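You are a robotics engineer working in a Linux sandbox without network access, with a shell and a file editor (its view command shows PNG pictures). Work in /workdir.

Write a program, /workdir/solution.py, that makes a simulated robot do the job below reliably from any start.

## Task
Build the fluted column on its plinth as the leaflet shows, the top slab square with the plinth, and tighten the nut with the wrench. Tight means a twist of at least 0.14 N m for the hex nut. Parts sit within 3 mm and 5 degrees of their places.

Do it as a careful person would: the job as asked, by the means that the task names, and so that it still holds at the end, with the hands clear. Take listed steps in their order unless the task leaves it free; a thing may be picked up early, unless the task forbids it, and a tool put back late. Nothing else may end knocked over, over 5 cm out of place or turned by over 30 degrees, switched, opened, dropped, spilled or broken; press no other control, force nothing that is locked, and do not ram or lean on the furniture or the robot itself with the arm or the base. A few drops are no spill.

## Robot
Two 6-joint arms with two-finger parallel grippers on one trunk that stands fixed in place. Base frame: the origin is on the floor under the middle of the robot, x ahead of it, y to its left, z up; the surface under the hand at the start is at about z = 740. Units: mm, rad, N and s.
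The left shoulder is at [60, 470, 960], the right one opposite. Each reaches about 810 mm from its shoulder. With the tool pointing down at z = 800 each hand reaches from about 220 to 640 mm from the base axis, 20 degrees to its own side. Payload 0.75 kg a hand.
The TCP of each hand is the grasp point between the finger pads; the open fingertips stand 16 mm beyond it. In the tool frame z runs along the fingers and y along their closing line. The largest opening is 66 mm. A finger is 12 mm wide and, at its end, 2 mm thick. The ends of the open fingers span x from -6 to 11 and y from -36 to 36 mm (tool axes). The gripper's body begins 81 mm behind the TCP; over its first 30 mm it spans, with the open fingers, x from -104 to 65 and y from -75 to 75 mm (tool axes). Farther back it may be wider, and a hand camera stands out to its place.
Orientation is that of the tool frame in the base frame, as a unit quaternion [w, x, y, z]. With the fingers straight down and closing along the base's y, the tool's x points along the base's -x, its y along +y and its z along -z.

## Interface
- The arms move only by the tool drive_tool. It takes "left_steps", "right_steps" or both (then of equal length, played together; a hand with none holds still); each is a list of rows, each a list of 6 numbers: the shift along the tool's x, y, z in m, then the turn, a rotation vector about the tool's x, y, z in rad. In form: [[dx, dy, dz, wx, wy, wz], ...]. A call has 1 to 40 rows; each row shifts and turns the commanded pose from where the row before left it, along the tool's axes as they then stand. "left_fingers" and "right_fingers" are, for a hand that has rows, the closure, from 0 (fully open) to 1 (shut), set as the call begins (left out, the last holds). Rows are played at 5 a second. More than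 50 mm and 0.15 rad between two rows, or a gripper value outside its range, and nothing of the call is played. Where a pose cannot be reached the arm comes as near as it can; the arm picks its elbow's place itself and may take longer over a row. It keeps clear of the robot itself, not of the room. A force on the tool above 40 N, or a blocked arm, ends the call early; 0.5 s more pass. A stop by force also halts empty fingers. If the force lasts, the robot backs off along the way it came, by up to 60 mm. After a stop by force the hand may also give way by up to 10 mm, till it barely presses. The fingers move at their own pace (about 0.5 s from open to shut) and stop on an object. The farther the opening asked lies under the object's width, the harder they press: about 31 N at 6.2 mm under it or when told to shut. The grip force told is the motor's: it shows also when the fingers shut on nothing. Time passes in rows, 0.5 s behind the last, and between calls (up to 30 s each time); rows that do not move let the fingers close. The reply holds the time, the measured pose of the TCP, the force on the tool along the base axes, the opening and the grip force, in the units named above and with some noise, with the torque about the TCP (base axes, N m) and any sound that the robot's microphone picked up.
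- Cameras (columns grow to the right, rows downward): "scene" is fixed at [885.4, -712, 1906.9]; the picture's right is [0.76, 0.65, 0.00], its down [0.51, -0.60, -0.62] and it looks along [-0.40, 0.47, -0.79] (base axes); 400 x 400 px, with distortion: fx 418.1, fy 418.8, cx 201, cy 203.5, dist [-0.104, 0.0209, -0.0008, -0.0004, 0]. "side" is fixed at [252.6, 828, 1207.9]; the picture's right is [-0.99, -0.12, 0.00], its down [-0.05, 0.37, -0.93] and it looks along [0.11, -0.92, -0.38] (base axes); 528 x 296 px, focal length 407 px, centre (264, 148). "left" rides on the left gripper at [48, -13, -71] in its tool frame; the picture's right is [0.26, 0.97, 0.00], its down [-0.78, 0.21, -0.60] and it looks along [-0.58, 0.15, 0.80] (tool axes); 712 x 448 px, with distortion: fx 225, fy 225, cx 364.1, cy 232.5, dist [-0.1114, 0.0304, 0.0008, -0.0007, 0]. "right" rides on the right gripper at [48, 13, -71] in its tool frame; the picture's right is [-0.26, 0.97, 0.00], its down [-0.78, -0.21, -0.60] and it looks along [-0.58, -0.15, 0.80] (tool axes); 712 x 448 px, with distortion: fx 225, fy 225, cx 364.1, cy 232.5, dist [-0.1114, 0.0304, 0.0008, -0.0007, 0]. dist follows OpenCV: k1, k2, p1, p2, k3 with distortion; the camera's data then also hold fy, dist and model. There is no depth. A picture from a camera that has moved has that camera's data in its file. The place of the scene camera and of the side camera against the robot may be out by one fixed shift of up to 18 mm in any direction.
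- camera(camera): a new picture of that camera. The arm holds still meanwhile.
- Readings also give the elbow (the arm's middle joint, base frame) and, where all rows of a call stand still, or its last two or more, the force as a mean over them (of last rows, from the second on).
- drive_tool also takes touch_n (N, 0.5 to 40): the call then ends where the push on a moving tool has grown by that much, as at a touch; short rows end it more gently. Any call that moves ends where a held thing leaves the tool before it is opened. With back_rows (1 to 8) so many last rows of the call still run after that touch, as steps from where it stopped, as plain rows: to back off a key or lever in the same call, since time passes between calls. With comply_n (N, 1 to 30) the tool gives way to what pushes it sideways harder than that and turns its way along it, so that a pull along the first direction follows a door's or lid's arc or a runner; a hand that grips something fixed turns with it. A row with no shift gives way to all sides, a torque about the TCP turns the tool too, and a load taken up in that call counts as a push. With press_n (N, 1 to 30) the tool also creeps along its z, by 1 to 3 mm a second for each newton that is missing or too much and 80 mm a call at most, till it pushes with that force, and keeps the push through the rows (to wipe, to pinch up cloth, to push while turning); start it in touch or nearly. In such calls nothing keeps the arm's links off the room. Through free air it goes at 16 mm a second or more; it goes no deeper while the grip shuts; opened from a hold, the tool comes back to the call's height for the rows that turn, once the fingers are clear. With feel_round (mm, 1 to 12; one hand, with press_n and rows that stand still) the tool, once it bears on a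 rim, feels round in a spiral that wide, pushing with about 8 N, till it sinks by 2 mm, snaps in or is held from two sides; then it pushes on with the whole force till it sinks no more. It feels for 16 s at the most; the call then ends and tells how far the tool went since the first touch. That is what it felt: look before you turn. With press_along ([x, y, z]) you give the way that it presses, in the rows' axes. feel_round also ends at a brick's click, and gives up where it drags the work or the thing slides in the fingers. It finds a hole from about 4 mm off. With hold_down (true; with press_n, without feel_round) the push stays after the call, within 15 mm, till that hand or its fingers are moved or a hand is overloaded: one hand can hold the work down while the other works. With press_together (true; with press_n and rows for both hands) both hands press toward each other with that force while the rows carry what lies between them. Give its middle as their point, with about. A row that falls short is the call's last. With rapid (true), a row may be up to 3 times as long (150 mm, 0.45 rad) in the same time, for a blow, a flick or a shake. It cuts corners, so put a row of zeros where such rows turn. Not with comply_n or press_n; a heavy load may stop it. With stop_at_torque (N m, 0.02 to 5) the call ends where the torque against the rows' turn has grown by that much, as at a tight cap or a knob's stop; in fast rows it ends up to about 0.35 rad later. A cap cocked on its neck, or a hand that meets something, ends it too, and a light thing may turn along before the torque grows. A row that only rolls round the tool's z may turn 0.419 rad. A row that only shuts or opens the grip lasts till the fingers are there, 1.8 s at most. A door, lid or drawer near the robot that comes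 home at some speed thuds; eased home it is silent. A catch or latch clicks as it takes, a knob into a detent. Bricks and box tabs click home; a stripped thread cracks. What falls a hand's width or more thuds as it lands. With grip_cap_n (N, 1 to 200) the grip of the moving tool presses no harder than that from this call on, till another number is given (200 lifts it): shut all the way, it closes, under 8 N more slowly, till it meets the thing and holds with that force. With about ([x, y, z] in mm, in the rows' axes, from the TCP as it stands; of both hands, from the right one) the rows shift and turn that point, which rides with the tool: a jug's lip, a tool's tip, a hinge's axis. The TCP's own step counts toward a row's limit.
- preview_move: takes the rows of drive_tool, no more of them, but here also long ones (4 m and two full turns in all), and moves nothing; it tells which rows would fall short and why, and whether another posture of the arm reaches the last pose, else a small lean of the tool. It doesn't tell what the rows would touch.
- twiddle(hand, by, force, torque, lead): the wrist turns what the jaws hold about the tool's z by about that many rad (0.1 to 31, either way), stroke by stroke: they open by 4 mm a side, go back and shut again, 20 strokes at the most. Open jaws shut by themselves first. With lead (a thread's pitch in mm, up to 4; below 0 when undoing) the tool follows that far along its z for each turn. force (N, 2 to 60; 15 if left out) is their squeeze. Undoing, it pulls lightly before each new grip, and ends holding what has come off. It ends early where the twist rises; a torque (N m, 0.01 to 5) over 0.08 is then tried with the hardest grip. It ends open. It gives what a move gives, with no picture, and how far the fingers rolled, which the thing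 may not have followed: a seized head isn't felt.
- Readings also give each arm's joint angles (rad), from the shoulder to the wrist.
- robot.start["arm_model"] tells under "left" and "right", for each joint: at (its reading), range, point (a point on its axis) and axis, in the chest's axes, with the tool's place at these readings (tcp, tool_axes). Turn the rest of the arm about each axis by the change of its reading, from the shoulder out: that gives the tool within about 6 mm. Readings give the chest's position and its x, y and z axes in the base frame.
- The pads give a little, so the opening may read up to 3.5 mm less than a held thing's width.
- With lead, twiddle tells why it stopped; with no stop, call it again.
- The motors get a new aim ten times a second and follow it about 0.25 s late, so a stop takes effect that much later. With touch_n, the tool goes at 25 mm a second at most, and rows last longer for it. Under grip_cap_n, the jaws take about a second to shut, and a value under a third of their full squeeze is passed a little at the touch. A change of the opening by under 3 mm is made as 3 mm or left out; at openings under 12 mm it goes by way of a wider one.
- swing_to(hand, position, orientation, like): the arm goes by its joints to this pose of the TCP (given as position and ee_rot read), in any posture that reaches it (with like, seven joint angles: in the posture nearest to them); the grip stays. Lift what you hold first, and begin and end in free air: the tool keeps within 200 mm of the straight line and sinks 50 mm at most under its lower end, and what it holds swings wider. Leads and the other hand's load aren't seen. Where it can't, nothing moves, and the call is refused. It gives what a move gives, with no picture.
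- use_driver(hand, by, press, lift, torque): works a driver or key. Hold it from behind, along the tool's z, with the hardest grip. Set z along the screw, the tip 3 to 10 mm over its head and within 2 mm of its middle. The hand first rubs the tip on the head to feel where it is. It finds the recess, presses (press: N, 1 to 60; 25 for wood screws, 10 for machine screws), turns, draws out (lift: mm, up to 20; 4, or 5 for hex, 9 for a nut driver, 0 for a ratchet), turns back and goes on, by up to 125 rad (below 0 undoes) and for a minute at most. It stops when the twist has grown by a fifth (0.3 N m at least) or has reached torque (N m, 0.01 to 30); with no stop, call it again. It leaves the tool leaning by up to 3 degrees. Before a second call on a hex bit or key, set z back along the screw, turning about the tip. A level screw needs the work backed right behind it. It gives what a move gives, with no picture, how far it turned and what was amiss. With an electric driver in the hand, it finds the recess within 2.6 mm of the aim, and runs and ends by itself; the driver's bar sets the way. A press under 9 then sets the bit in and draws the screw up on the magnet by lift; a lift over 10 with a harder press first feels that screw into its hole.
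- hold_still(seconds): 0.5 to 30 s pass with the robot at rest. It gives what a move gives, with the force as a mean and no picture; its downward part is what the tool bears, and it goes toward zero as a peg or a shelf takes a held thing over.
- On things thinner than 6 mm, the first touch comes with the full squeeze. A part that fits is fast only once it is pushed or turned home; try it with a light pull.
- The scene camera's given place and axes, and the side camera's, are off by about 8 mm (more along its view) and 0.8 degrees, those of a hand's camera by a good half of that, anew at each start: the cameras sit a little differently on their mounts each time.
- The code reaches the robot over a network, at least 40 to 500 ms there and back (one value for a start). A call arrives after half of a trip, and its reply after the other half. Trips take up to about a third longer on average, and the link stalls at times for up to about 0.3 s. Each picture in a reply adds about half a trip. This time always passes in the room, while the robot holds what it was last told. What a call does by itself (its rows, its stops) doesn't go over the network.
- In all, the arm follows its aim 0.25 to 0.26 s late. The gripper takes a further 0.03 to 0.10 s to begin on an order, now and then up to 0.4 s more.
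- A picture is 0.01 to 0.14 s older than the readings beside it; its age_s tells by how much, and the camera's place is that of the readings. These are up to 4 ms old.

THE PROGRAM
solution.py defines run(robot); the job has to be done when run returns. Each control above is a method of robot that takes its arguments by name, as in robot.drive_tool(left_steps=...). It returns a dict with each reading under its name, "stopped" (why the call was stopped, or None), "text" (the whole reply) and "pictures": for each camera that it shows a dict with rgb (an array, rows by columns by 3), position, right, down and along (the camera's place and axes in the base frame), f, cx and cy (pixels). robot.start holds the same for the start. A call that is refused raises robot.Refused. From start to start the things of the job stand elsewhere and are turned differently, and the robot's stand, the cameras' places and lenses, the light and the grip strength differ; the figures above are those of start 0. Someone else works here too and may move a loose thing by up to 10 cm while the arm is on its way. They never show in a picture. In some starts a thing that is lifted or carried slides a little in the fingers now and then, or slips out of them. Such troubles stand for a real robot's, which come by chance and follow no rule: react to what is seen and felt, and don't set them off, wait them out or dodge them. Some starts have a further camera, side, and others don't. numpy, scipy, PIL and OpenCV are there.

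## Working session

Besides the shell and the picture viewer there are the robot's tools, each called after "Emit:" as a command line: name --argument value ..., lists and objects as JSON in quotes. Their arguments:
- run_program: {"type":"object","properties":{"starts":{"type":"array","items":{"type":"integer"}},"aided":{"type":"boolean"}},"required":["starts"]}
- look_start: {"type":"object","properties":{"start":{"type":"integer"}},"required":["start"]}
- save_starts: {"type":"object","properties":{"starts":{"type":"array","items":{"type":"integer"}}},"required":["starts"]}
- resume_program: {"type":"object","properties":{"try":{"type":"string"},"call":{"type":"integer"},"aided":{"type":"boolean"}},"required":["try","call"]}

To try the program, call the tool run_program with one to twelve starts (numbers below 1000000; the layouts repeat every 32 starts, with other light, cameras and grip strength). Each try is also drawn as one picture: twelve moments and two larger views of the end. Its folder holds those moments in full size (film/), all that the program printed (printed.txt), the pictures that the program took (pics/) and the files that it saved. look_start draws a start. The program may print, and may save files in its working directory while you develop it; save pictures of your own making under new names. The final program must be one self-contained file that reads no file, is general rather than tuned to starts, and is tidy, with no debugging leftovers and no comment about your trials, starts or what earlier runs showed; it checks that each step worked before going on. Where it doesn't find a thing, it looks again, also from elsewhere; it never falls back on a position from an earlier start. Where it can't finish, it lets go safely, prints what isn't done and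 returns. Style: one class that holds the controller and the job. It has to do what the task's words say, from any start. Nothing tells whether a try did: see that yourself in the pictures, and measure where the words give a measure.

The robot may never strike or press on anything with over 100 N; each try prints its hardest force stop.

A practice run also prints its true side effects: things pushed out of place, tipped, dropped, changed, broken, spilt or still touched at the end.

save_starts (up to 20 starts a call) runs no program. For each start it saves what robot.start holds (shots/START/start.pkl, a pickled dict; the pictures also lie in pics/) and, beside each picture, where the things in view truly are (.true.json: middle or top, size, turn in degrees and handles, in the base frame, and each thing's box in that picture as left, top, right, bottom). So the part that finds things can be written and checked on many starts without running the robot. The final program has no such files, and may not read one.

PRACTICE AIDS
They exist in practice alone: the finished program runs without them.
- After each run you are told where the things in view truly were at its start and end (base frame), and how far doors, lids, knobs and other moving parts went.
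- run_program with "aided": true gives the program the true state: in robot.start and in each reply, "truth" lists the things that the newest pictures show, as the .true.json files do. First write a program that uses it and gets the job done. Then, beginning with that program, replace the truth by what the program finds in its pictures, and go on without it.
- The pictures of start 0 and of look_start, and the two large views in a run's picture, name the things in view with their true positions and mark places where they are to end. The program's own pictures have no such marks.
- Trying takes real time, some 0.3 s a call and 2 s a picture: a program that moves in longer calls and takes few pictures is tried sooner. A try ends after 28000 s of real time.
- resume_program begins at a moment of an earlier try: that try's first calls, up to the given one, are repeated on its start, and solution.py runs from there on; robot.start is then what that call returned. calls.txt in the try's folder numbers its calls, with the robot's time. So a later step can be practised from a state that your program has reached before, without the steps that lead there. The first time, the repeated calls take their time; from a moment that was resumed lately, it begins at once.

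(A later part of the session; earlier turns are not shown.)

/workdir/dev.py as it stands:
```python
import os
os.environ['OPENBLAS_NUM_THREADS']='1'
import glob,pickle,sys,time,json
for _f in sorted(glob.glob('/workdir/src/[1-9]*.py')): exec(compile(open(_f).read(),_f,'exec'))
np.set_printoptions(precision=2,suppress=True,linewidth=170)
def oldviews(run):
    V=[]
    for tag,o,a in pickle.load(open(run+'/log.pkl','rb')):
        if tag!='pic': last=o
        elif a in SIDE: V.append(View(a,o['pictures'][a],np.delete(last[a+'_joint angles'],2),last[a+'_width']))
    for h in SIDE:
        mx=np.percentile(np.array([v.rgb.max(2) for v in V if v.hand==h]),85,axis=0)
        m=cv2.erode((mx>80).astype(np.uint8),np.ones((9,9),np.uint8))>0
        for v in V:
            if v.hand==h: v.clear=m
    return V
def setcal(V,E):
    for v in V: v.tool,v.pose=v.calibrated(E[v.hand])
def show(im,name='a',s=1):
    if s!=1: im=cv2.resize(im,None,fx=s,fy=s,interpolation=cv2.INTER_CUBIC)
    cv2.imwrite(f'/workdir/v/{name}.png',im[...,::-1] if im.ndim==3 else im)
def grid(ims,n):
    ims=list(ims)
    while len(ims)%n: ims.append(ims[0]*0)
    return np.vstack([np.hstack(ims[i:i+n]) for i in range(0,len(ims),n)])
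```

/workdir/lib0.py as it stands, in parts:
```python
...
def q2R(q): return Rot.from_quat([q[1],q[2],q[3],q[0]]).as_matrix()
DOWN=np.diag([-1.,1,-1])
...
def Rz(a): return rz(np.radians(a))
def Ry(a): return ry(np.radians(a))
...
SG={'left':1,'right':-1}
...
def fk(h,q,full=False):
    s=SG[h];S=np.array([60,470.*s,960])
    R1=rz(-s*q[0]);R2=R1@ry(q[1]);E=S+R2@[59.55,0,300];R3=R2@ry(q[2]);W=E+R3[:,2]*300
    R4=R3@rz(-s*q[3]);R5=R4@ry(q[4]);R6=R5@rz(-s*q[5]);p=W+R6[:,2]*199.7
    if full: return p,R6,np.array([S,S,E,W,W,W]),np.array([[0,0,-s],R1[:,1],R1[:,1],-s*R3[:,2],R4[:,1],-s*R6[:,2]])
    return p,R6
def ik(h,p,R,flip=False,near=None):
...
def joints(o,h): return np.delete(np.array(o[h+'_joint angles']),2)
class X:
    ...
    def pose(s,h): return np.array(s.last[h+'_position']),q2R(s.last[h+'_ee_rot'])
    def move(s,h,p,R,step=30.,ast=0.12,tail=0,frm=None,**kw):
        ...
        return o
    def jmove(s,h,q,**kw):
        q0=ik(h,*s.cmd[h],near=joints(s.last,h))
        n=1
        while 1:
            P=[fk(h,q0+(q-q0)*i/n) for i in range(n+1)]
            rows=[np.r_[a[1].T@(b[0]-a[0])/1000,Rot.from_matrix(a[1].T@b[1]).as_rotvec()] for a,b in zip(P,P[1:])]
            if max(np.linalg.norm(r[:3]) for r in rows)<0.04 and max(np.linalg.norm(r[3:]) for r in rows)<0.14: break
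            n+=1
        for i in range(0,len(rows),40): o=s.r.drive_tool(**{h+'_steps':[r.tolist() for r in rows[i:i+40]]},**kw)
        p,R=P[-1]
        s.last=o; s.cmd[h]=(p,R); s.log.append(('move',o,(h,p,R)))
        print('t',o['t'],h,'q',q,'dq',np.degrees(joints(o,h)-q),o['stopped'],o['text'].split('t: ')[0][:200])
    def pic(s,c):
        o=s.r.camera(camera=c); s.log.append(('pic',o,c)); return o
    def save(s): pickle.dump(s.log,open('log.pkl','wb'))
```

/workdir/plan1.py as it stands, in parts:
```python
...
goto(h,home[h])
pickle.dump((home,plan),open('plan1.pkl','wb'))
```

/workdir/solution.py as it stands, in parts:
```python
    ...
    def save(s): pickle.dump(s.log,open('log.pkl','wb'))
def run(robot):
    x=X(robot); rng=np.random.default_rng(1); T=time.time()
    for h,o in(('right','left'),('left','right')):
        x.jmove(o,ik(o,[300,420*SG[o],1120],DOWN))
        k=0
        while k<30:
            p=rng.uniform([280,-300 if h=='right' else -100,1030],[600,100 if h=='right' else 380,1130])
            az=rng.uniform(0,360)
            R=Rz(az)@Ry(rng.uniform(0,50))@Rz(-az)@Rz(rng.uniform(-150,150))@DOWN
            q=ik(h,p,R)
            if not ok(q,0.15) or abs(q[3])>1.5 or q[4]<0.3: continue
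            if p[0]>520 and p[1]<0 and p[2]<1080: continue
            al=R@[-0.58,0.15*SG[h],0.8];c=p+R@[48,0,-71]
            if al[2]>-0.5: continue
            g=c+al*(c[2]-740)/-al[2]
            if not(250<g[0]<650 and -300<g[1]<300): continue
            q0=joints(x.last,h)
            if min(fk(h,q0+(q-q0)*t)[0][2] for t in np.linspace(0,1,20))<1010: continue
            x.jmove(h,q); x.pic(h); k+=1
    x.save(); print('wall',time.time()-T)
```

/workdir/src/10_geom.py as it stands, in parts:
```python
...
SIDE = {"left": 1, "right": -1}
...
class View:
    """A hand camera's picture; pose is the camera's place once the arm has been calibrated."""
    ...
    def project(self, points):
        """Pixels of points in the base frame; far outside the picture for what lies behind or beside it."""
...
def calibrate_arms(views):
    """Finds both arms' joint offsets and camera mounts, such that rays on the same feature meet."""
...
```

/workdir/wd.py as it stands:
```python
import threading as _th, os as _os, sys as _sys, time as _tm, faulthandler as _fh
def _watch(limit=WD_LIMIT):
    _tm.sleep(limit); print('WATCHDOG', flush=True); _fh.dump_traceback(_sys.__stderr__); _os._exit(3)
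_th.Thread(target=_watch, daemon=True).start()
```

```bash
cd /workdir; python3 - <<'E'
from dev import *
home,plan=pickle.load(open('plan1.pkl','rb'))
body='''
PLAN=%r
def run(robot):
    x=X(robot); rng=np.random.default_rng(1); T=time.time()
    for h in SG:
        x.move(h,x.pose(h)[0]*[1,1,0]+[0,0,1080],DOWN); x.jmove(h,ik(h,[300,380*SG[h],1130],DOWN))
    for a,h,b in PLAN:
        if a=='go':
            for k,q in enumerate(b): x.jmove(h,np.array(q),tail=3*(k==len(b)-1))
        else: x.pic(h)['tag']=b
    x.jmove('left',ik('left',[330,110,1060],Rz(-80)@Ry(-35)@DOWN),tail=3)
    R0=Rz(80)@Ry(-40)@DOWN
    x.jmove('right',ik('right',[380,-200,1030],R0))
    q=ik('right',[380,-150,860],R0); x.jmove('right',q)
    for f,angs in((0,np.linspace(-2.6,2.6,9)),(0.8,np.linspace(2.3,-2.3,6))):
        for a in angs:
            q[5]=a; x.jmove('right',q,tail=3,right_fingers=f); x.pic('left')['tag']='grip'
    x.pic('right')['tag']='fing'
    for f in(1,0.5,0.2,0):
        x.jmove('right',q,tail=6,right_fingers=f);x.pic('right')['tag']='fing'
        x.jmove('left',ik('left',*x.cmd['left']),tail=6,left_fingers=f);x.pic('left')['tag']='fing'
    x.jmove('left',ik('left',[300,380,1130],DOWN))
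    q0=ik('right',[430,-120,1000],Rz(45)@Ry(-25)@DOWN);x.jmove('right',q0,tail=3)
    x.log.append(('mark','tri',None))
    for k in list(range(1,16))+list(range(14,-16,-1))+list(range(-14,1)):
        x.jmove('right',q0+np.radians(0.2)*k)
    x.log.append(('mark','iter',None))
    for n in range(6):
        q=q0+rng.uniform(-0.12,0.12,6);c=q.copy()
        for k in range(6):
            x.jmove('right',c,tail=2*(n%%2));c=c+q-ik('right',*x.pose('right'))
    x.log.append(('mark','slow',None))
    p,R=fk('right',q0);x.jmove('right',q0)
    for st in(2,2,2,2,5,5,5,5):
        p=p+[0,0,-10];x.move('right',p,R,step=st)
    for k in range(4): x.jmove('right',ik('right',p,R),tail=4)
    x.save(); print('wall',time.time()-T)
'''%plan
lib=open('lib0.py').read().replace("def jmove(s,h,q,**kw):","def jmove(s,h,q,tail=0,**kw):").replace("        for i in range(0,len(rows),40): o=s.r","        rows+=[np.zeros(6)]*tail\n        for i in range(0,len(rows),40): o=s.r").replace("while 1:","for _ in range(300):").replace("print('t',o['t'],h,'q'","if o['stopped'] or np.abs(joints(o,h)-q).max()>0.06: print('t',o['t'],h,'q'")
open('solution.py','w').write('WD_LIMIT=900\n'+open('wd.py').read()+lib+body)
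E
```

```text
(no output)
```

Emit:
run_program --starts '[0]'

```text
start 0: the program ran to its end; ended at 623 s after 334 calls; force stops 0; side effects: none; picture: runs/006_start0/film.png
truly, at the start (base frame, mm): fluted stave middle [342.0, 331.0, 821.0], turned -73.0 degrees; fluted stave middle [689.0, 142.0, 821.0], turned -128.0 degrees; fluted stave middle [610.0, 189.0, 821.0], turned -12.0 degrees; fluted stave middle [578.0, 0.0, 821.0], turned -69.0 degrees; fluted stave middle [394.0, 120.0, 821.0], turned 58.0 degrees; fluted stave middle [589.0, 57.0, 821.0], turned -12.0 degrees; fluted stave middle [524.0, 129.0, 821.0], turned 25.0 degrees; fluted stave middle [222.0, 185.0, 821.0], turned -141.0 degrees; base ring middle [310.0, -182.0, 750.0], turned 168.0 degrees; thin neck ring middle [266.0, -355.0, 745.0], turned -161.0 degrees; flared ring middle [471.0, -191.0, 748.0], turned -154.0 degrees; square top slab middle [460.0, -406.0, 747.0], turned 33.0 degrees; steel strap middle [285.0, 40.0, 759.0], turned -90.0 degrees; hex nut middle [296.0, -43.0, 748.0], turned -85.0 degrees; spanner middle [235.0, 40.0, 759.0], turned -90.0 degrees; column plinth middle [415.0, -10.0, 845.0], turned -90.0 degrees
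truly, at the end (base frame, mm): fluted stave middle [342.0, 331.0, 821.0], turned -73.0 degrees; fluted stave middle [689.0, 142.0, 821.0], turned -128.0 degrees; fluted stave middle [610.0, 189.0, 821.0], turned -12.0 degrees; fluted stave middle [578.0, 0.0, 821.0], turned -69.0 degrees; fluted stave middle [394.0, 120.0, 821.0], turned 58.0 degrees; fluted stave middle [589.0, 57.0, 821.0], turned -12.0 degrees; fluted stave middle [524.0, 129.0, 821.0], turned 25.0 degrees; fluted stave middle [199.0, 121.0, 746.0], turned 116.0 degrees; base ring middle [310.0, -182.0, 750.0], turned 168.0 degrees; thin neck ring middle [266.0, -355.0, 745.0], turned -161.0 degrees; flared ring middle [471.0, -191.0, 748.0], turned -154.0 degrees; square top slab middle [460.0, -406.0, 747.0], turned 33.0 degrees; steel strap middle [285.0, 40.0, 759.0], turned -90.0 degrees; column plinth middle [415.0, -10.0, 845.0], turned -90.0 degrees; spanner middle [237.0, 39.0, 759.0], turned -93.0 degrees; column leaflet middle [697.0, -270.0, 873.0], turned -97.0 degrees
5] None 
t 381.6 left q [ 1.7   0.22  1.74 -1.03  2.07 -2.51] dq [ 11.57 -21.66   8.19  29.68 -31.6   73.17] None 
t 388.9 left q [ 0.7  -0.06  1.63  0.42  1.66  0.84] dq [  11.     13.43   72.6   109.76    7.09 -100.95] None 
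t 391.3 left q [0.7  0.08 2.02 0.46 1.19 0.62] dq [ 30.77  19.9   22.79 128.13  20.49 -82.47] None 
t 393.6 left q [ 0.7  -0.06  1.63  0.42  1.66  0.84] dq [  11.     15.26   72.14  109.65    6.86 -100.43] None 
t 395.8 left q [ 1.77 -0.49  2.38 -1.25  1.22  1.35] dq [ -16.48   10.11   26.4   246.6   -30.43 -137.48] None 
t 396.8 left q [ 1.77 -0.01  2.66 -1.59  1.1   2.17] dq [ -16.77  -17.14    9.78  266.62  -24.28 -183.98] None 
t 404.3 left q [ 1.24  1.03  0.68 -0.13  2.02 -0.72] dq [-15.69  -6.14  27.84 108.12   4.11 -42.01] None 
t 408.2 left q [ 1.3   0.29  1.9  -0.27  0.87  0.44] dq [-17.2   12.38  14.44 137.12  52.65 -75.28] None 
t 410.1 left q [ 0.36 -0.32  1.66 -0.    1.79  0.36] dq [ 36.85  59.36  26.65 115.51   6.78 -70.98] None 
t 414.1 left q [ 0.78 -0.02  1.71  0.41  0.97 -0.77] dq [ 13.66  25.64   7.08 133.14  40.71 -52.23] None 
t 470.7 left q [ 0.78 -0.02  1.71  0.41  0.97 -0.77] dq [ 13.83  24.66   6.68 133.25  40.71 -52.23] None 
t 476.4 left q [ 0.78 -0.02  1.71  0.41  0.97 -0.77] dq [ 13.83  24.66   6.56 133.37  40.54 -52.58] None 
t 482.2 left q [ 0.78 -0.02  1.71  0.41  0.97 -0.77] dq [ 13.83  24.55   6.68 133.37  40.54 -52.58] None 
t 487.9 left q [ 0.78 -0.02  1.71  0.41  0.97 -0.77] dq [ 13.95  24.55   6.79 133.48  40.54 -52.58] None 
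t 491.9 left q [ 0.36 -0.32  1.66 -0.    1.79  0.36] dq [ 36.74  59.13  25.67 115.51   6.49 -70.63] None 
t 605.1 right to [ 430. -120.  990.] err [0.8 0.5 9.5] [ 0.33 -0.77  0.06] F [1.9, 0.1, 3.6] w 65.9 None 
t 606.9 right to [ 430. -120.  980.] err [1.2 0.9 9.9] [ 0.33 -0.77  0.06] F [1.1, 0.6, 3.4] w 65.9 None 
t 608.7 right to [ 430. -120.  970.] err [ 1.5  1.  10.3] [ 0.33 -0.77  0.06] F [1.0, 1.5, 3.7] w 65.9 None 
t 610.5 right to [ 430. -120.  960.] err [1.9 1.6 9.8] [ 0.33 -0.77  0.06] F [1.5, 0.6, 3.8] w 65.9 None 
t 611.7 right to [ 430. -120.  950.] err [1.5 1.3 9.9] [ 0.33 -0.77  0.06] F [1.7, 0.6, 4.2] w 65.9 None 
t 613.0 right to [ 430. -120.  940.] err [ 1.9  1.1 10.8] [ 0.3  -0.63 -0.07] F [0.9, 1.6, 3.8] w 65.9 None 
t 614.2 right to [ 430. -120.  930.] err [ 2.2  1.6 10. ] [ 0.3  -0.63 -0.07] F [0.9, 1.3, 3.8] w 65.9 None 
t 615.4 right to [ 430. -120.  920.] err [ 2.4  1.5 10.9] [ 0.3  -0.63 -0.07] F [1.7, 0.3, 4.1] w 65.9 None 
wall 640.1131811141968
```

```bash
cd /workdir; head -n 8 runs/006_start0/printed.txt | cut -c1-250; python3 - <<'E'
from dev import *
import lib0
log=pickle.load(open('runs/006_start0/log.pkl','rb'))
keys=set();n=0
for i,(tag,o,a) in enumerate(log):
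    if tag=='move':
        new=set(o)-keys;keys|=new
        if new and i>1: print(i,{k:o[k] for k in new})
        h,p,R=a;e=np.array(o[h+'_position'])-p
        if np.linalg.norm(e)>25 and n<2:
            n+=1;print(i,'prev q',lib0.joints(prev,h),prev[h+'_position'],'target',p,lib0.ik(h,p,R),'\n',o['text'] if n==1 else '')
        prev=o
E
```

```text
t 1.3 left to [ 329.3  129.8 1080. ] err [-0.9  1.1 -1.4] [ 0.23  0.11 -0.11] F [-3.6, 5.6, -3.5] w 65.9 None 
t 5.2 right to [ 327.  -135.7 1080. ] err [-0.9 -0.8 -3.6] [-0.46  0.34  0.11] F [-5.7, -4.8, -5.1] w 65.9 None 
t 301.1 left q [ 2.12 -1.01  2.86 -1.38  2.05  1.98] dq [-12.75   9.75 -13.48  15.53 -20.6  -11.75] None 
t 304.8 left q [ 1.29  0.44  2.87 -1.89  1.59 -2.91] dq [ 35.21 -81.54  -9.91  46.85  14.09 215.37] None 
t 310.6 left q [ 2.12 -1.01  2.86 -1.38  2.05  1.98] dq [-12.24  18.63 -22.07   9.91 -25.59  61.88] None 
t 314.6 left q [ 0.42  0.38  1.15 -0.04  2.34  1.96] dq [ -1.03 -17.13  14.13  44.37  -8.5  -14.5 ] None 
t 317.0 left q [ 0.42  0.49  1.52 -0.03  1.86  1.98] dq [ 16.39 -14.82  -2.06  45.68  -3.23 -11.95] None 
t 319.3 left q [ 0.42  0.38  1.15 -0.04  2.34  1.96] dq [ -0.86 -15.13  13.96  44.77  -8.67 -13.87] None 
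3 {"right joints allow a turn about the tool's z of": [2.094, -3.84]}
5 {'left_mean force': [3.95, -1.8, 1.8], 'right_mean force': [1.15, 0.18, 3.66]}
125 {'left hand out of reach, approached as far as the arm can': "row 7 (row 7: the arm would meet the robot's body; short by 9.0 mm and 0.052 rad)"}
125 prev q [ 1.45 -0.53  2.2  -0.6   0.96  1.35] [188.8, 186.0, 1072.8] target [ 224.85  405.47 1080.  ] [ 2.12 -1.01  2.86 -1.38  2.05  1.98] 
 t: 301.1
left_position: [206.1, 348.4, 1059.5]
left_ee_rot: [0.545, 0.078, 0.835, -0.004]
left_contact_force: [0.6, -5.8, 1.6]
left_wrist_torque: [-0.04, 0.12, -0.13]
left_width: 65.9
left_finger_force: 0.0
left_joint angles: [1.902, -0.841, 0.0, 2.627, -1.11, 1.689, 1.775]
left_elbow: [119.9, 644.0, 1204.0]
left hand out of reach, approached as far as the arm can: row 7 (row 7: the arm would meet the robot's body; short by 9.0 mm and 0.052 rad)
right_position: [299.9, -381.5, 1130.4]
right_ee_rot: [-0.001, -0.001, 1.0, 0.003]
right_contact_force: [1.9, -0.3, -0.2]
right_wrist_torque: [0.0, -0.03, 0.02]
right_width: 65.9
right_finger_force: 0.1
right_joint angles: [0.349, -0.316, 0.0, 1.663, 0.005, 1.794, 0.349]
right_elbow: [26.1, -483.0, 1264.0]
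left joints allow a turn about the tool's z of: [4.712, -1.222]
chest position: [-0.1, -0.0, 960.1]
chest axes: [[1.0, 0.0, 0.0], [0.0, 1.0, 0.0], [0.0, 0.0, 1.0]]
126 prev q [ 1.9  -0.84  2.63 -1.11  1.69  1.77] [206.1, 348.4, 1059.5] target [295.39 334.96 903.67] [ 1.29  0.44  2.87 -1.89  1.59 -2.91] 
 
```

```bash
cd /workdir
cat > t2.py <<'E'
from dev import *
run='runs/006_start0'
V=oldviews(run)
tags=[o['tag'] for t,o,a in pickle.load(open(run+'/log.pkl','rb')) if t=='pic']
for v,t in zip(V,tags): v.tag=t
E,n=calibrate_arms([v for v in V if v.tag in('cal','plinth','base','flare','slab','stavetop','stave')]);print(n)
for h in SIDE: print(h,np.degrees(E[h][:6]),E[h][6:9],np.degrees(E[h][9:]))
setcal(V,E);pickle.dump(([v.__dict__ for v in V],E),open('views6.pkl','wb'))
print([(i,v.hand[0],v.tag) for i,v in enumerate(V)])
def crop(v,p,r=110):
    u=v.project(np.array(p,float));u=np.clip(u,r,[712-r,448-r]).astype(int);return v.rgb[u[1]-r:u[1]+r,u[0]-r:u[0]+r]
show(grid([crop(v,(415,-10,775)) for v in V if v.tag=='plinth']+[crop(v,(415,-10,925)) for v in V if v.tag=='rod'],3),'a',2.4)
show(grid([crop(v,(342,331,865 if v.tag=='stavetop' else 820)) for v in V if v.tag in('stavetop','stave')],4),'b',2.2)
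E
python3 t2.py; cat >> dev.py <<'E'
def mkview(d):
    v=View.__new__(View);v.__dict__.update(d);return v
def views6():
    D,E=pickle.load(open('/workdir/views6.pkl','rb'));return [mkview(d) for d in D],E
E
```

```text
4574
left [-0.63  0.06  0.01  0.45  1.25  0.95] [-4.63 -4.48  8.75] [0.35 0.38 0.34]
right [-0.5  -0.16  0.2   2.53 -1.07 -1.98] [ 1.88 -1.15  4.76] [-0.16 -0.38 -0.37]
[(0, 'r', 'cal'), (1, 'r', 'cal'), (2, 'r', 'cal'), (3, 'r', 'cal'), (4, 'r', 'cal'), (5, 'r', 'cal'), (6, 'r', 'cal'), (7, 'r', 'cal'), (8, 'r', 'cal'), (9, 'r', 'plinth'), (10, 'r', 'plinth'), (11, 'r', 'plinth'), (12, 'r', 'plinth'), (13, 'r', 'plinth'), (14, 'r', 'plinth'), (15, 'r', 'rod'), (16, 'r', 'rod'), (17, 'r', 'rod'), (18, 'r', 'base'), (19, 'r', 'base'), (20, 'r', 'base'), (21, 'r', 'flare'), (22, 'r', 'flare'), (23, 'r', 'flare'), (24, 'r', 'neck'), (25, 'r', 'neck'), (26, 'r', 'slab'), (27, 'r', 'slab'), (28, 'r', 'nut'), (29, 'r', 'nut'), (30, 'r', 'nut'), (31, 'r', 'span'), (32, 'r', 'span'), (33, 'r', 'span'), (34, 'l', 'cal'), (35, 'l', 'cal'), (36, 'l', 'cal'), (37, 'l', 'cal'), (38, 'l', 'cal'), (39, 'l', 'cal'), (40, 'l', 'cal'), (41, 'l', 'cal'), (42, 'l', 'cal'), (43, 'l', 'stavetop'), (44, 'l', 'stavetop'), (45, 'l', 'stavetop'), (46, 'l', 'stavetop'), (47, 'l', 'stavetop'), (48, 'l', 'stave'), (49, 'l', 'stave'), (50, 'l', 'stave'), (51, 'l', 'stavetop2'), (52, 'l', 'stavetop2'), (53, 'l', 'stavetop2'), (54, 'l', 'span'), (55, 'l', 'span'), (56, 'l', 'grip'), (57, 'l', 'grip'), (58, 'l', 'grip'), (59, 'l', 'grip'), (60, 'l', 'grip'), (61, 'l', 'grip'), (62, 'l', 'grip'), (63, 'l', 'grip'), (64, 'l', 'grip'), (65, 'l', 'grip'), (66, 'l', 'grip'), (67, 'l', 'grip'), (68, 'l', 'grip'), (69, 'l', 'grip'), (70, 'l', 'grip'), (71, 'r', 'fing'), (72, 'r', 'fing'), (73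, 'l', 'fing'), (74, 'r', 'fing'), (75, 'l', 'fing'), (76, 'r', 'fing'), (77, 'l', 'fing'), (78, 'r', 'fing'), (79, 'l', 'fing')]
```

View /workdir/v/a.png

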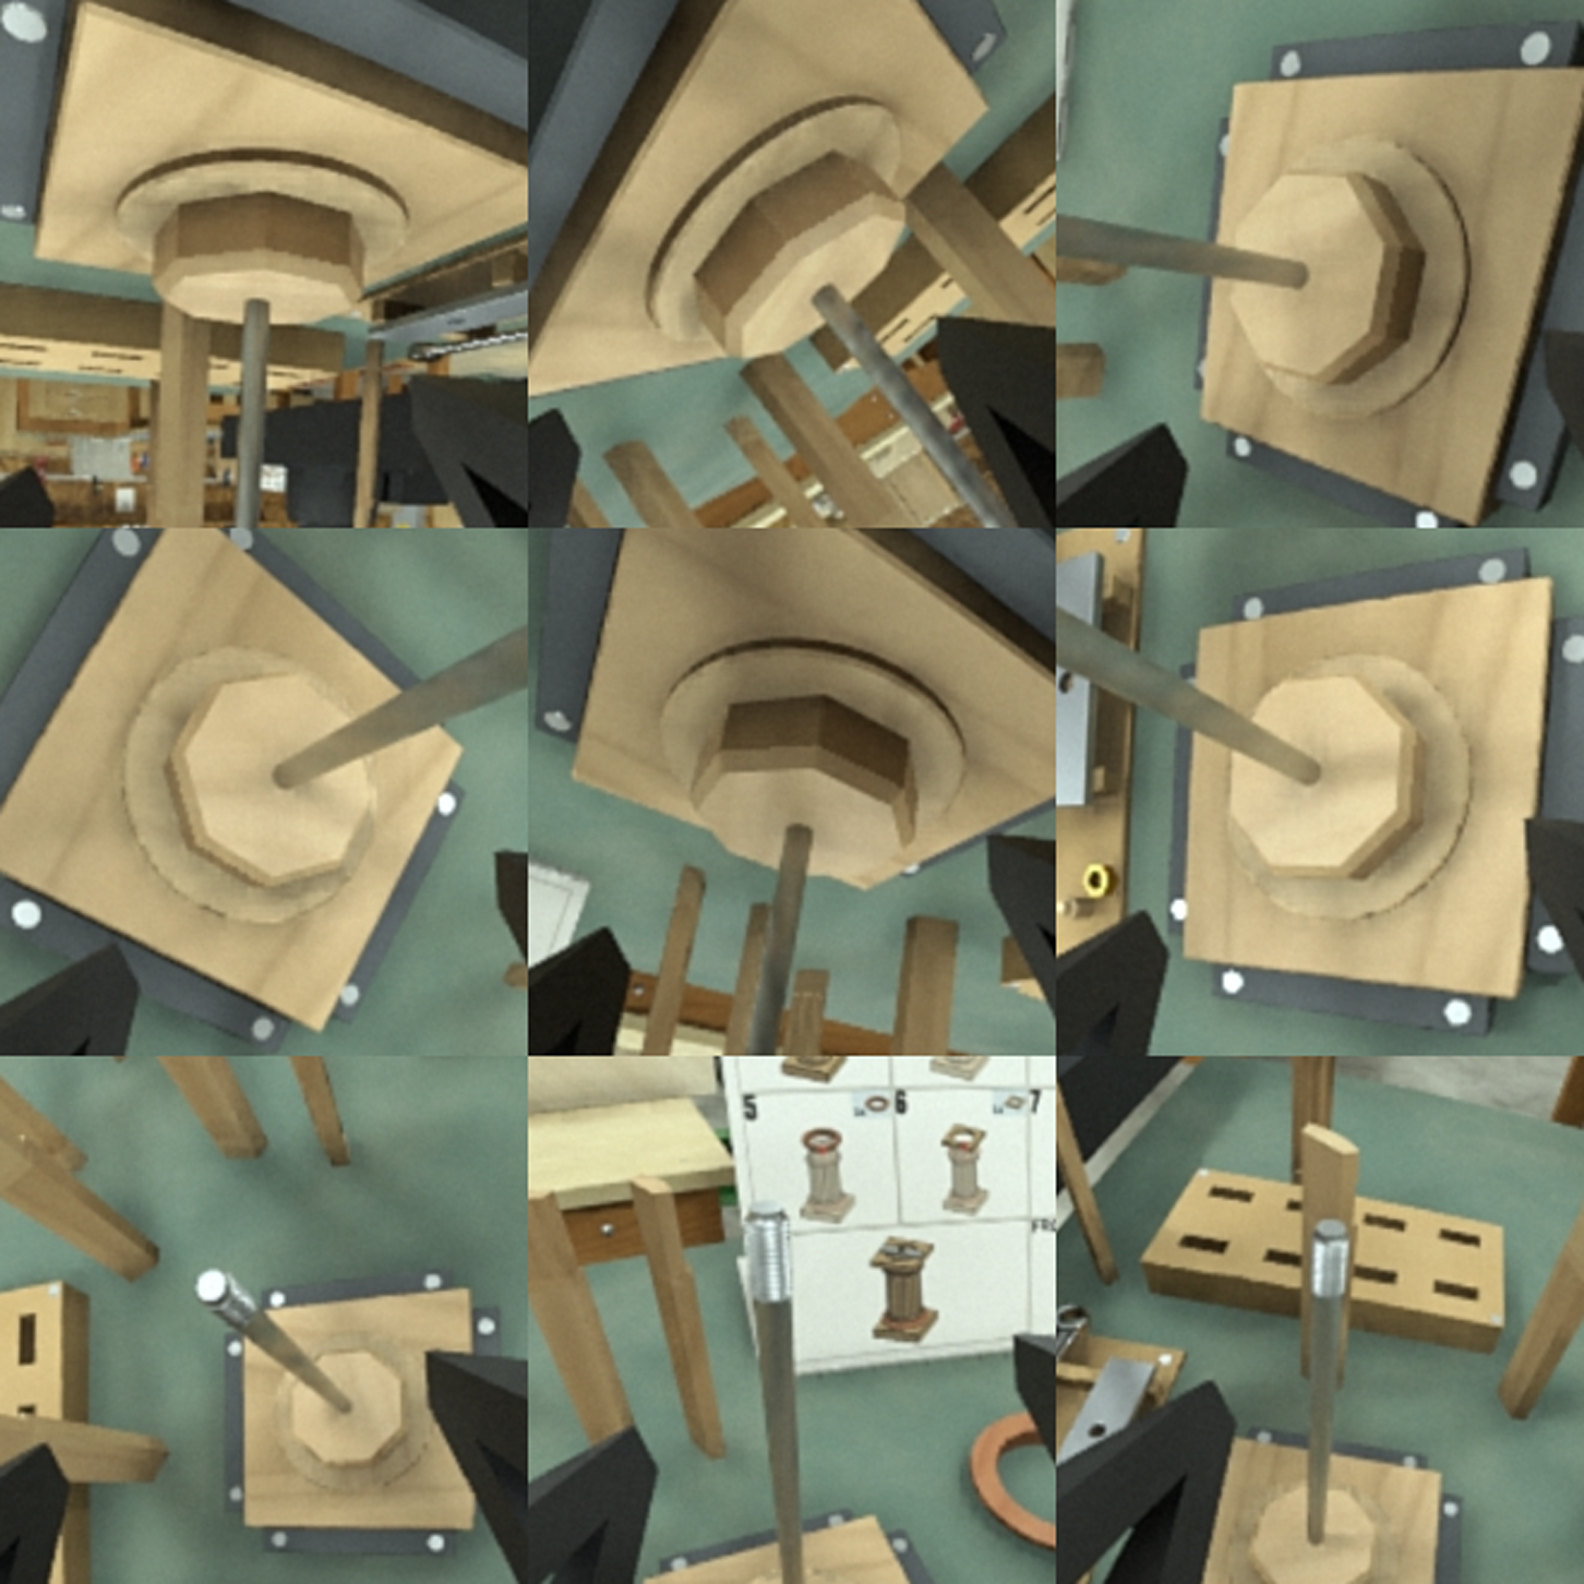

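View /workdir/v/b.png

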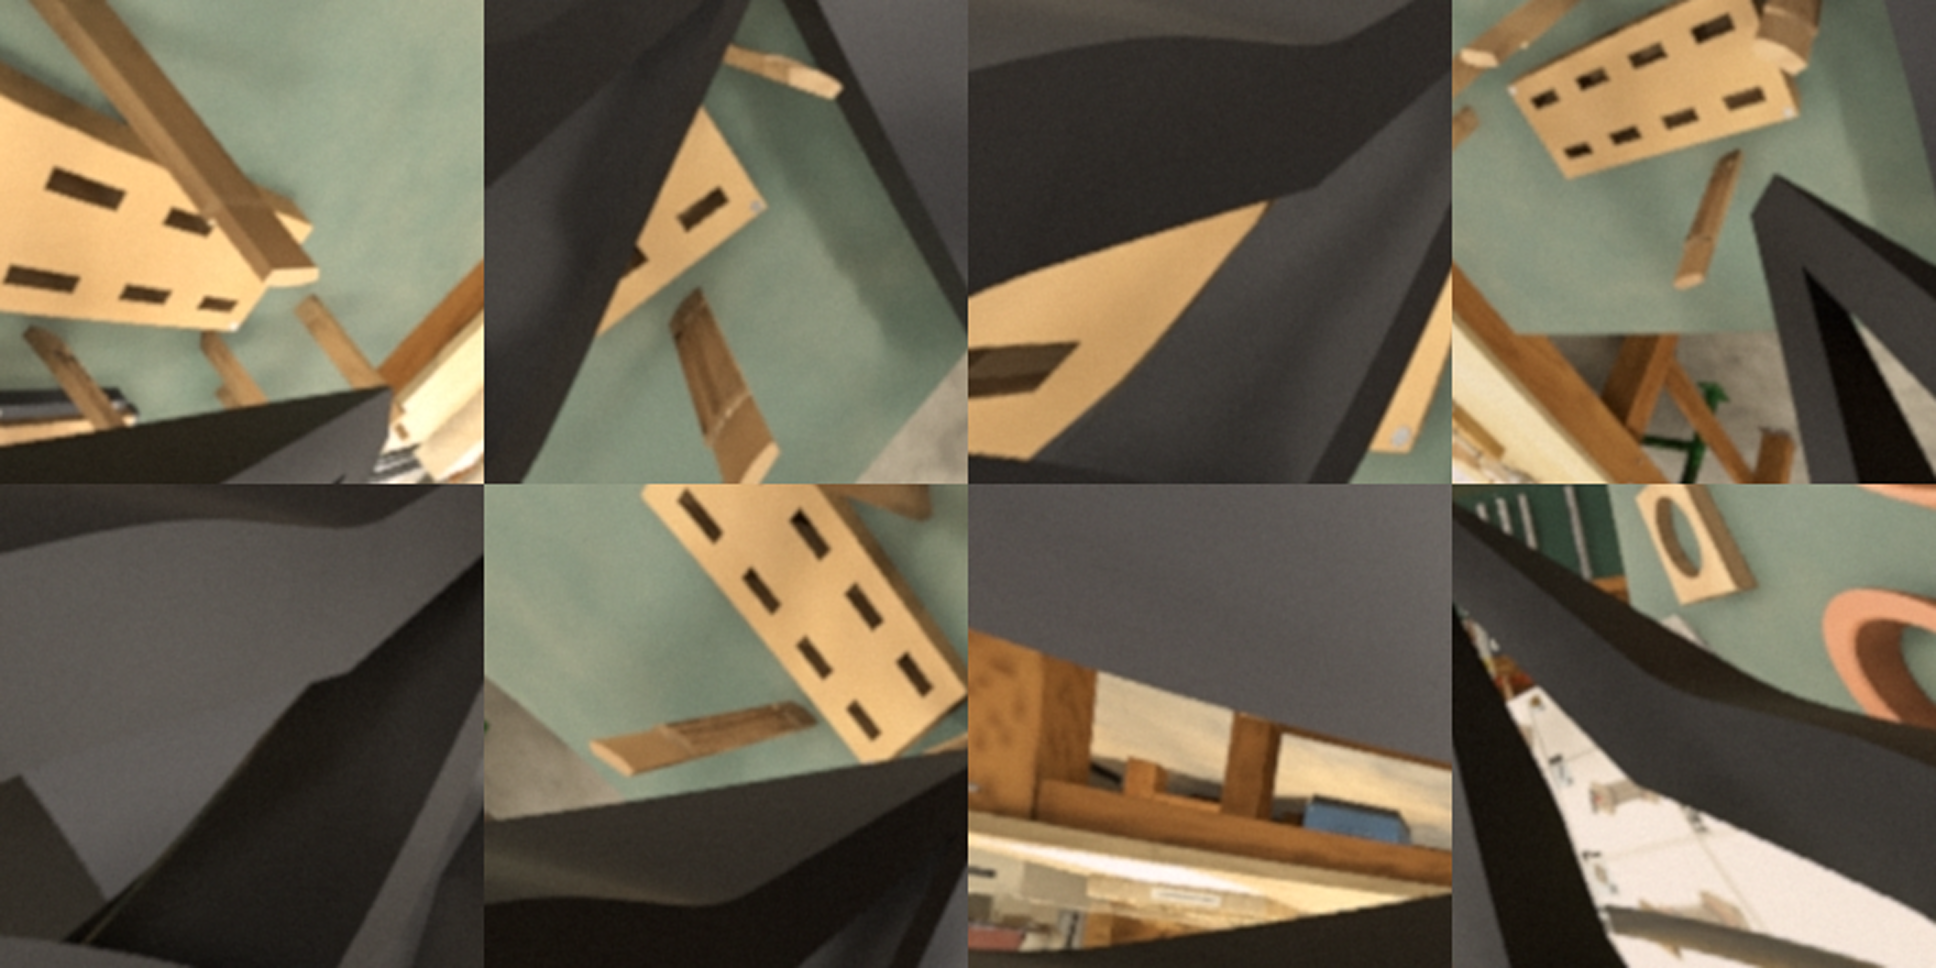

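```bash
cd /workdir; cat > t3.py <<'E'
from dev import *
import lib0
log=pickle.load(open('runs/006_start0/log.pkl','rb'))
mode=None;k=0
for tag,o,a in log:
    if tag=='mark': mode=o;print(mode);k=0;q0=None
    elif mode and tag=='move':
        h,p,R=a;qc=lib0.ik(h,p,R);q=lib0.ik(h,np.array(o[h+'_position']),lib0.q2R(o[h+'_ee_rot']))
        if q0 is None: q0=qc
        if mode=='iter' and k%6==0: q0=qc
        if (mode=='tri' and k<42) or (mode=='iter' and k<24) or (mode=='slow' and k>7): print('%.1f'%o['t'],np.degrees(qc-q0)[:1 if mode=='tri' else 6],np.degrees(q-q0),np.array(o[h+'_position'])-lib0.fk(h,q0)[0] if mode=='iter' else '')
        k+=1
V,E=views6()
def crop(v,p,r=110):
    u=v.project(np.array(p,float));u=np.clip(u,r,[712-r,448-r]).astype(int);return v.rgb[u[1]-r:u[1]+r,u[0]-r:u[0]+r]
show(grid([crop(V[i],(310,-182,750)) for i in(18,19,20)]+[crop(V[i],(471,-191,750)) for i in(21,22,23)]+[crop(V[i],(266,-355,745)) for i in(24,25)]+[cv2.resize(crop(V[i],(293,-47,750),44),(220,220),interpolation=2) for i in(28,29,30)]+[crop(V[i],(235,-20,759)) for i in(31,32,33)]+[crop(V[27],(460,-406,745))],5),'a',1.7)
E
python3 t3.py
```

```text
tri
496.7 [0.] [-0.22  1.29  0.09 -0.41  0.2  -0.  ] 
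497.8 [0.2] [ 0.03  1.23  0.1  -0.22  0.28  0.17] 
498.8 [0.4] [ 0.26  1.15  0.19 -0.07  0.55  0.39] 
499.8 [0.6] [0.38 1.26 0.13 0.23 1.01 0.43] 
500.8 [0.8] [0.71 1.22 0.17 0.36 1.27 0.71] 
501.8 [1.] [0.85 1.22 0.38 0.59 1.45 0.91] 
502.8 [1.2] [1.03 1.19 0.62 0.95 1.44 1.36] 
503.8 [1.4] [1.18 1.15 0.91 1.28 1.78 1.52] 
504.9 [1.6] [1.32 1.22 1.09 1.47 2.06 1.64] 
505.9 [1.8] [1.6  1.2  1.38 1.61 1.95 1.74] 
506.9 [2.] [1.71 1.28 1.59 1.96 2.25 1.86] 
507.9 [2.2] [2.19 1.52 1.57 1.75 2.54 2.36] 
508.9 [2.4] [2.19 1.58 1.98 2.11 2.56 2.35] 
509.9 [2.6] [2.49 1.74 2.25 2.33 2.48 2.66] 
510.9 [2.8] [2.76 2.04 2.28 2.65 2.99 2.86] 
511.9 [2.6] [2.75 2.06 2.41 2.23 3.12 2.91] 
512.9 [2.4] [2.53 2.07 2.4  2.38 2.98 2.62] 
514.0 [2.2] [2.39 2.11 2.35 2.27 2.69 2.51] 
515.0 [2.] [2.25 2.13 2.27 1.59 2.66 2.4 ] 
516.0 [1.8] [2.03 2.05 2.09 1.56 2.46 2.3 ] 
517.0 [1.6] [1.83 2.14 1.48 1.43 2.56 2.12] 
518.0 [1.4] [1.59 2.07 1.58 1.42 1.96 1.72] 
519.0 [1.2] [1.24 2.06 1.53 1.44 1.82 1.47] 
520.0 [1.] [1.29 1.98 1.47 0.62 1.38 1.55] 
521.1 [0.8] [1.1  2.07 1.16 0.64 1.5  1.35] 
522.1 [0.6] [0.81 2.04 0.78 0.57 1.22 1.16] 
523.2 [0.4] [0.47 1.98 0.58 0.59 1.18 0.71] 
524.2 [0.2] [ 0.49  1.89  0.32 -0.29  1.08  0.79] 
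525.2 [0.] [ 0.27  1.76 -0.04 -0.2   0.93  0.6 ] 
526.3 [-0.2] [-0.08  1.58 -0.4  -0.19  0.79  0.2 ] 
527.3 [-0.4] [-0.32  1.24 -0.32 -0.28  0.25 -0.05] 
528.4 [-0.6] [-0.39  1.11 -0.51 -0.82  0.14 -0.09] 
529.4 [-0.8] [-0.72  0.87 -0.64 -0.68  0.03 -0.64] 
530.4 [-1.] [-0.82  0.73 -0.92 -1.13 -0.11 -0.7 ] 
531.4 [-1.2] [-1.06  0.6  -1.21 -1.31 -0.1  -0.92] 
532.5 [-1.4] [-1.31  0.34 -1.39 -1.21 -0.41 -1.14] 
533.5 [-1.6] [-1.4   0.22 -1.63 -1.77 -0.59 -1.2 ] 
534.5 [-1.8] [-1.75 -0.06 -1.7  -1.66 -0.84 -1.65] 
535.5 [-2.] [-1.74 -0.32 -1.86 -2.08 -1.17 -1.56] 
536.5 [-2.2] [-2.06 -0.46 -2.1  -2.34 -1.38 -2.08] 
537.5 [-2.4] [-2.29 -0.65 -2.28 -2.39 -1.48 -2.24] 
538.5 [-2.6] [-2.46 -0.84 -2.45 -2.62 -1.76 -2.52] 
iter
557.8 [0. 0. 0. 0. 0. 0.] [-0.2  -0.66  0.37 -0.49  0.9   0.56] [-1.28 -5.3   2.23]
559.0 [ 0.2   0.66 -0.37  0.49 -0.9  -0.56] [ 0.15  0.2  -0.36  0.38  0.06 -0.52] [-0.68  2.7   0.53]
560.1 [ 0.05  0.46 -0.01  0.11 -0.95 -0.04] [ 0.13  0.23 -0.35 -0.07 -0.15  0.02] [0.72 2.1  0.33]
561.1 [-0.08  0.23  0.34  0.18 -0.8  -0.07] [ 0.08  0.23 -0.37 -0.04 -0.13 -0.04] [1.02 1.8  0.43]
562.1 [-0.16 -0.01  0.7   0.22 -0.68 -0.03] [-0.    0.24 -0.07 -0.24 -0.12  0.26] [ 1.02  0.   -1.67]
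563.1 [-0.16 -0.24  0.77  0.47 -0.56 -0.29] [-0.1   0.19  0.07  0.25 -0.22  0.04] [ 0.62  0.1  -1.87]
564.7 [0. 0. 0. 0. 0. 0.] [-0.27  1.82 -0.96  0.25  0.4  -0.29] [  3.83   1.7  -10.17]
566.1 [ 0.27 -1.82  0.96 -0.25 -0.4   0.29] [ 0.17 -0.11  0.14 -0.51  0.34  0.4 ] [-1.07 -1.3  -0.27]
567.6 [ 0.1  -1.71  0.82  0.26 -0.74 -0.11] [ 0.17 -0.25  0.32  0.08 -0.18  0.31] [-1.87  0.5   0.33]
569.0 [-0.07 -1.46  0.5   0.18 -0.56 -0.42] [ 0.14 -0.32  0.42  0.03 -0.3  -0.21] [-1.67  0.2   0.43]
570.4 [-0.22 -1.14  0.08  0.15 -0.26 -0.21] [ 0.08 -0.25  0.07 -0.18  0.31 -0.23] [-1.07 -1.    1.33]
571.8 [-0.3  -0.89  0.01  0.34 -0.57  0.02] [-0.07 -0.29  0.1  -0.16  0.08 -0.13] [ 0.23 -1.4   1.83]
573.0 [0. 0. 0. 0. 0. 0.] [ 0.25 -0.56  0.22 -0.59  1.02  0.55] [-3.78 -2.27  2.01]
574.0 [-0.25  0.56 -0.22  0.59 -1.02 -0.55] [-0.09  0.08 -0.2   0.34  0.08 -0.04] [0.42 0.43 0.41]
575.0 [-0.16  0.47 -0.02  0.25 -1.11 -0.52] [-0.09  0.12 -0.3   0.29  0.04 -0.01] [0.92 0.73 0.81]
576.1 [-0.07  0.35  0.27 -0.04 -1.15 -0.5 ] [-0.06  0.14 -0.25  0.01 -0.67 -0.32] [2.72 1.63 1.51]
577.1 [-0.01  0.21  0.52 -0.05 -0.48 -0.18] [-0.09  0.17 -0.29  0.11 -0.06 -0.35] [1.52 0.53 0.51]
578.1 [ 0.08  0.04  0.81 -0.16 -0.41  0.17] [-0.12  0.13  0.11 -0.1  -0.26  0.14] [ 1.22 -0.77 -1.49]
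579.7 [0. 0. 0. 0. 0. 0.] [ 0.2   1.55 -0.62 -0.14  0.51  0.22] [ 0.85  2.33 -9.99]
581.1 [-0.2  -1.55  0.62  0.14 -0.51 -0.22] [-0.08 -0.02 -0.07  0.1   0.21 -0.01] [-0.05 -0.57  0.31]
582.5 [-0.12 -1.53  0.7   0.04 -0.72 -0.21] [-0.09 -0.06 -0.03  0.11  0.21 -0.03] [-0.15 -0.77  0.41]
583.9 [-0.03 -1.47  0.73 -0.07 -0.94 -0.19] [-0.08 -0.08 -0.03  0.1   0.23 -0.02] [-0.25 -0.77  0.51]
585.4 [ 0.06 -1.39  0.76 -0.17 -1.16 -0.17] [-0.07 -0.14  0.22 -0.36 -0.68  0.03] [ 1.85 -0.47  0.81]
586.8 [ 0.12 -1.26  0.54  0.19 -0.48 -0.2 ] [ 0.02 -0.12  0.15  0.23  0.16  0.04] [-1.45 -0.17 -0.19]
slow
615.4 [  0.     4.6    9.19   0.25 -13.79  -0.36] [  0.03   3.97   8.1   -0.14 -12.74  -0.05] 
617.2 [  0.     4.6    9.19   0.25 -13.79  -0.36] [  0.02   3.98   8.29  -0.13 -12.94  -0.07] 
619.0 [  0.     4.6    9.19   0.25 -13.79  -0.36] [  0.05   4.03   8.29  -0.21 -12.83  -0.11] 
620.8 [  0.     4.6    9.19   0.25 -13.79  -0.36] [  0.04   4.07   8.35  -0.14 -12.82  -0.16] 
622.6 [  0.     4.6    9.19   0.25 -13.79  -0.36] [  0.04   4.05   8.51  -0.18 -12.97  -0.03] 
```

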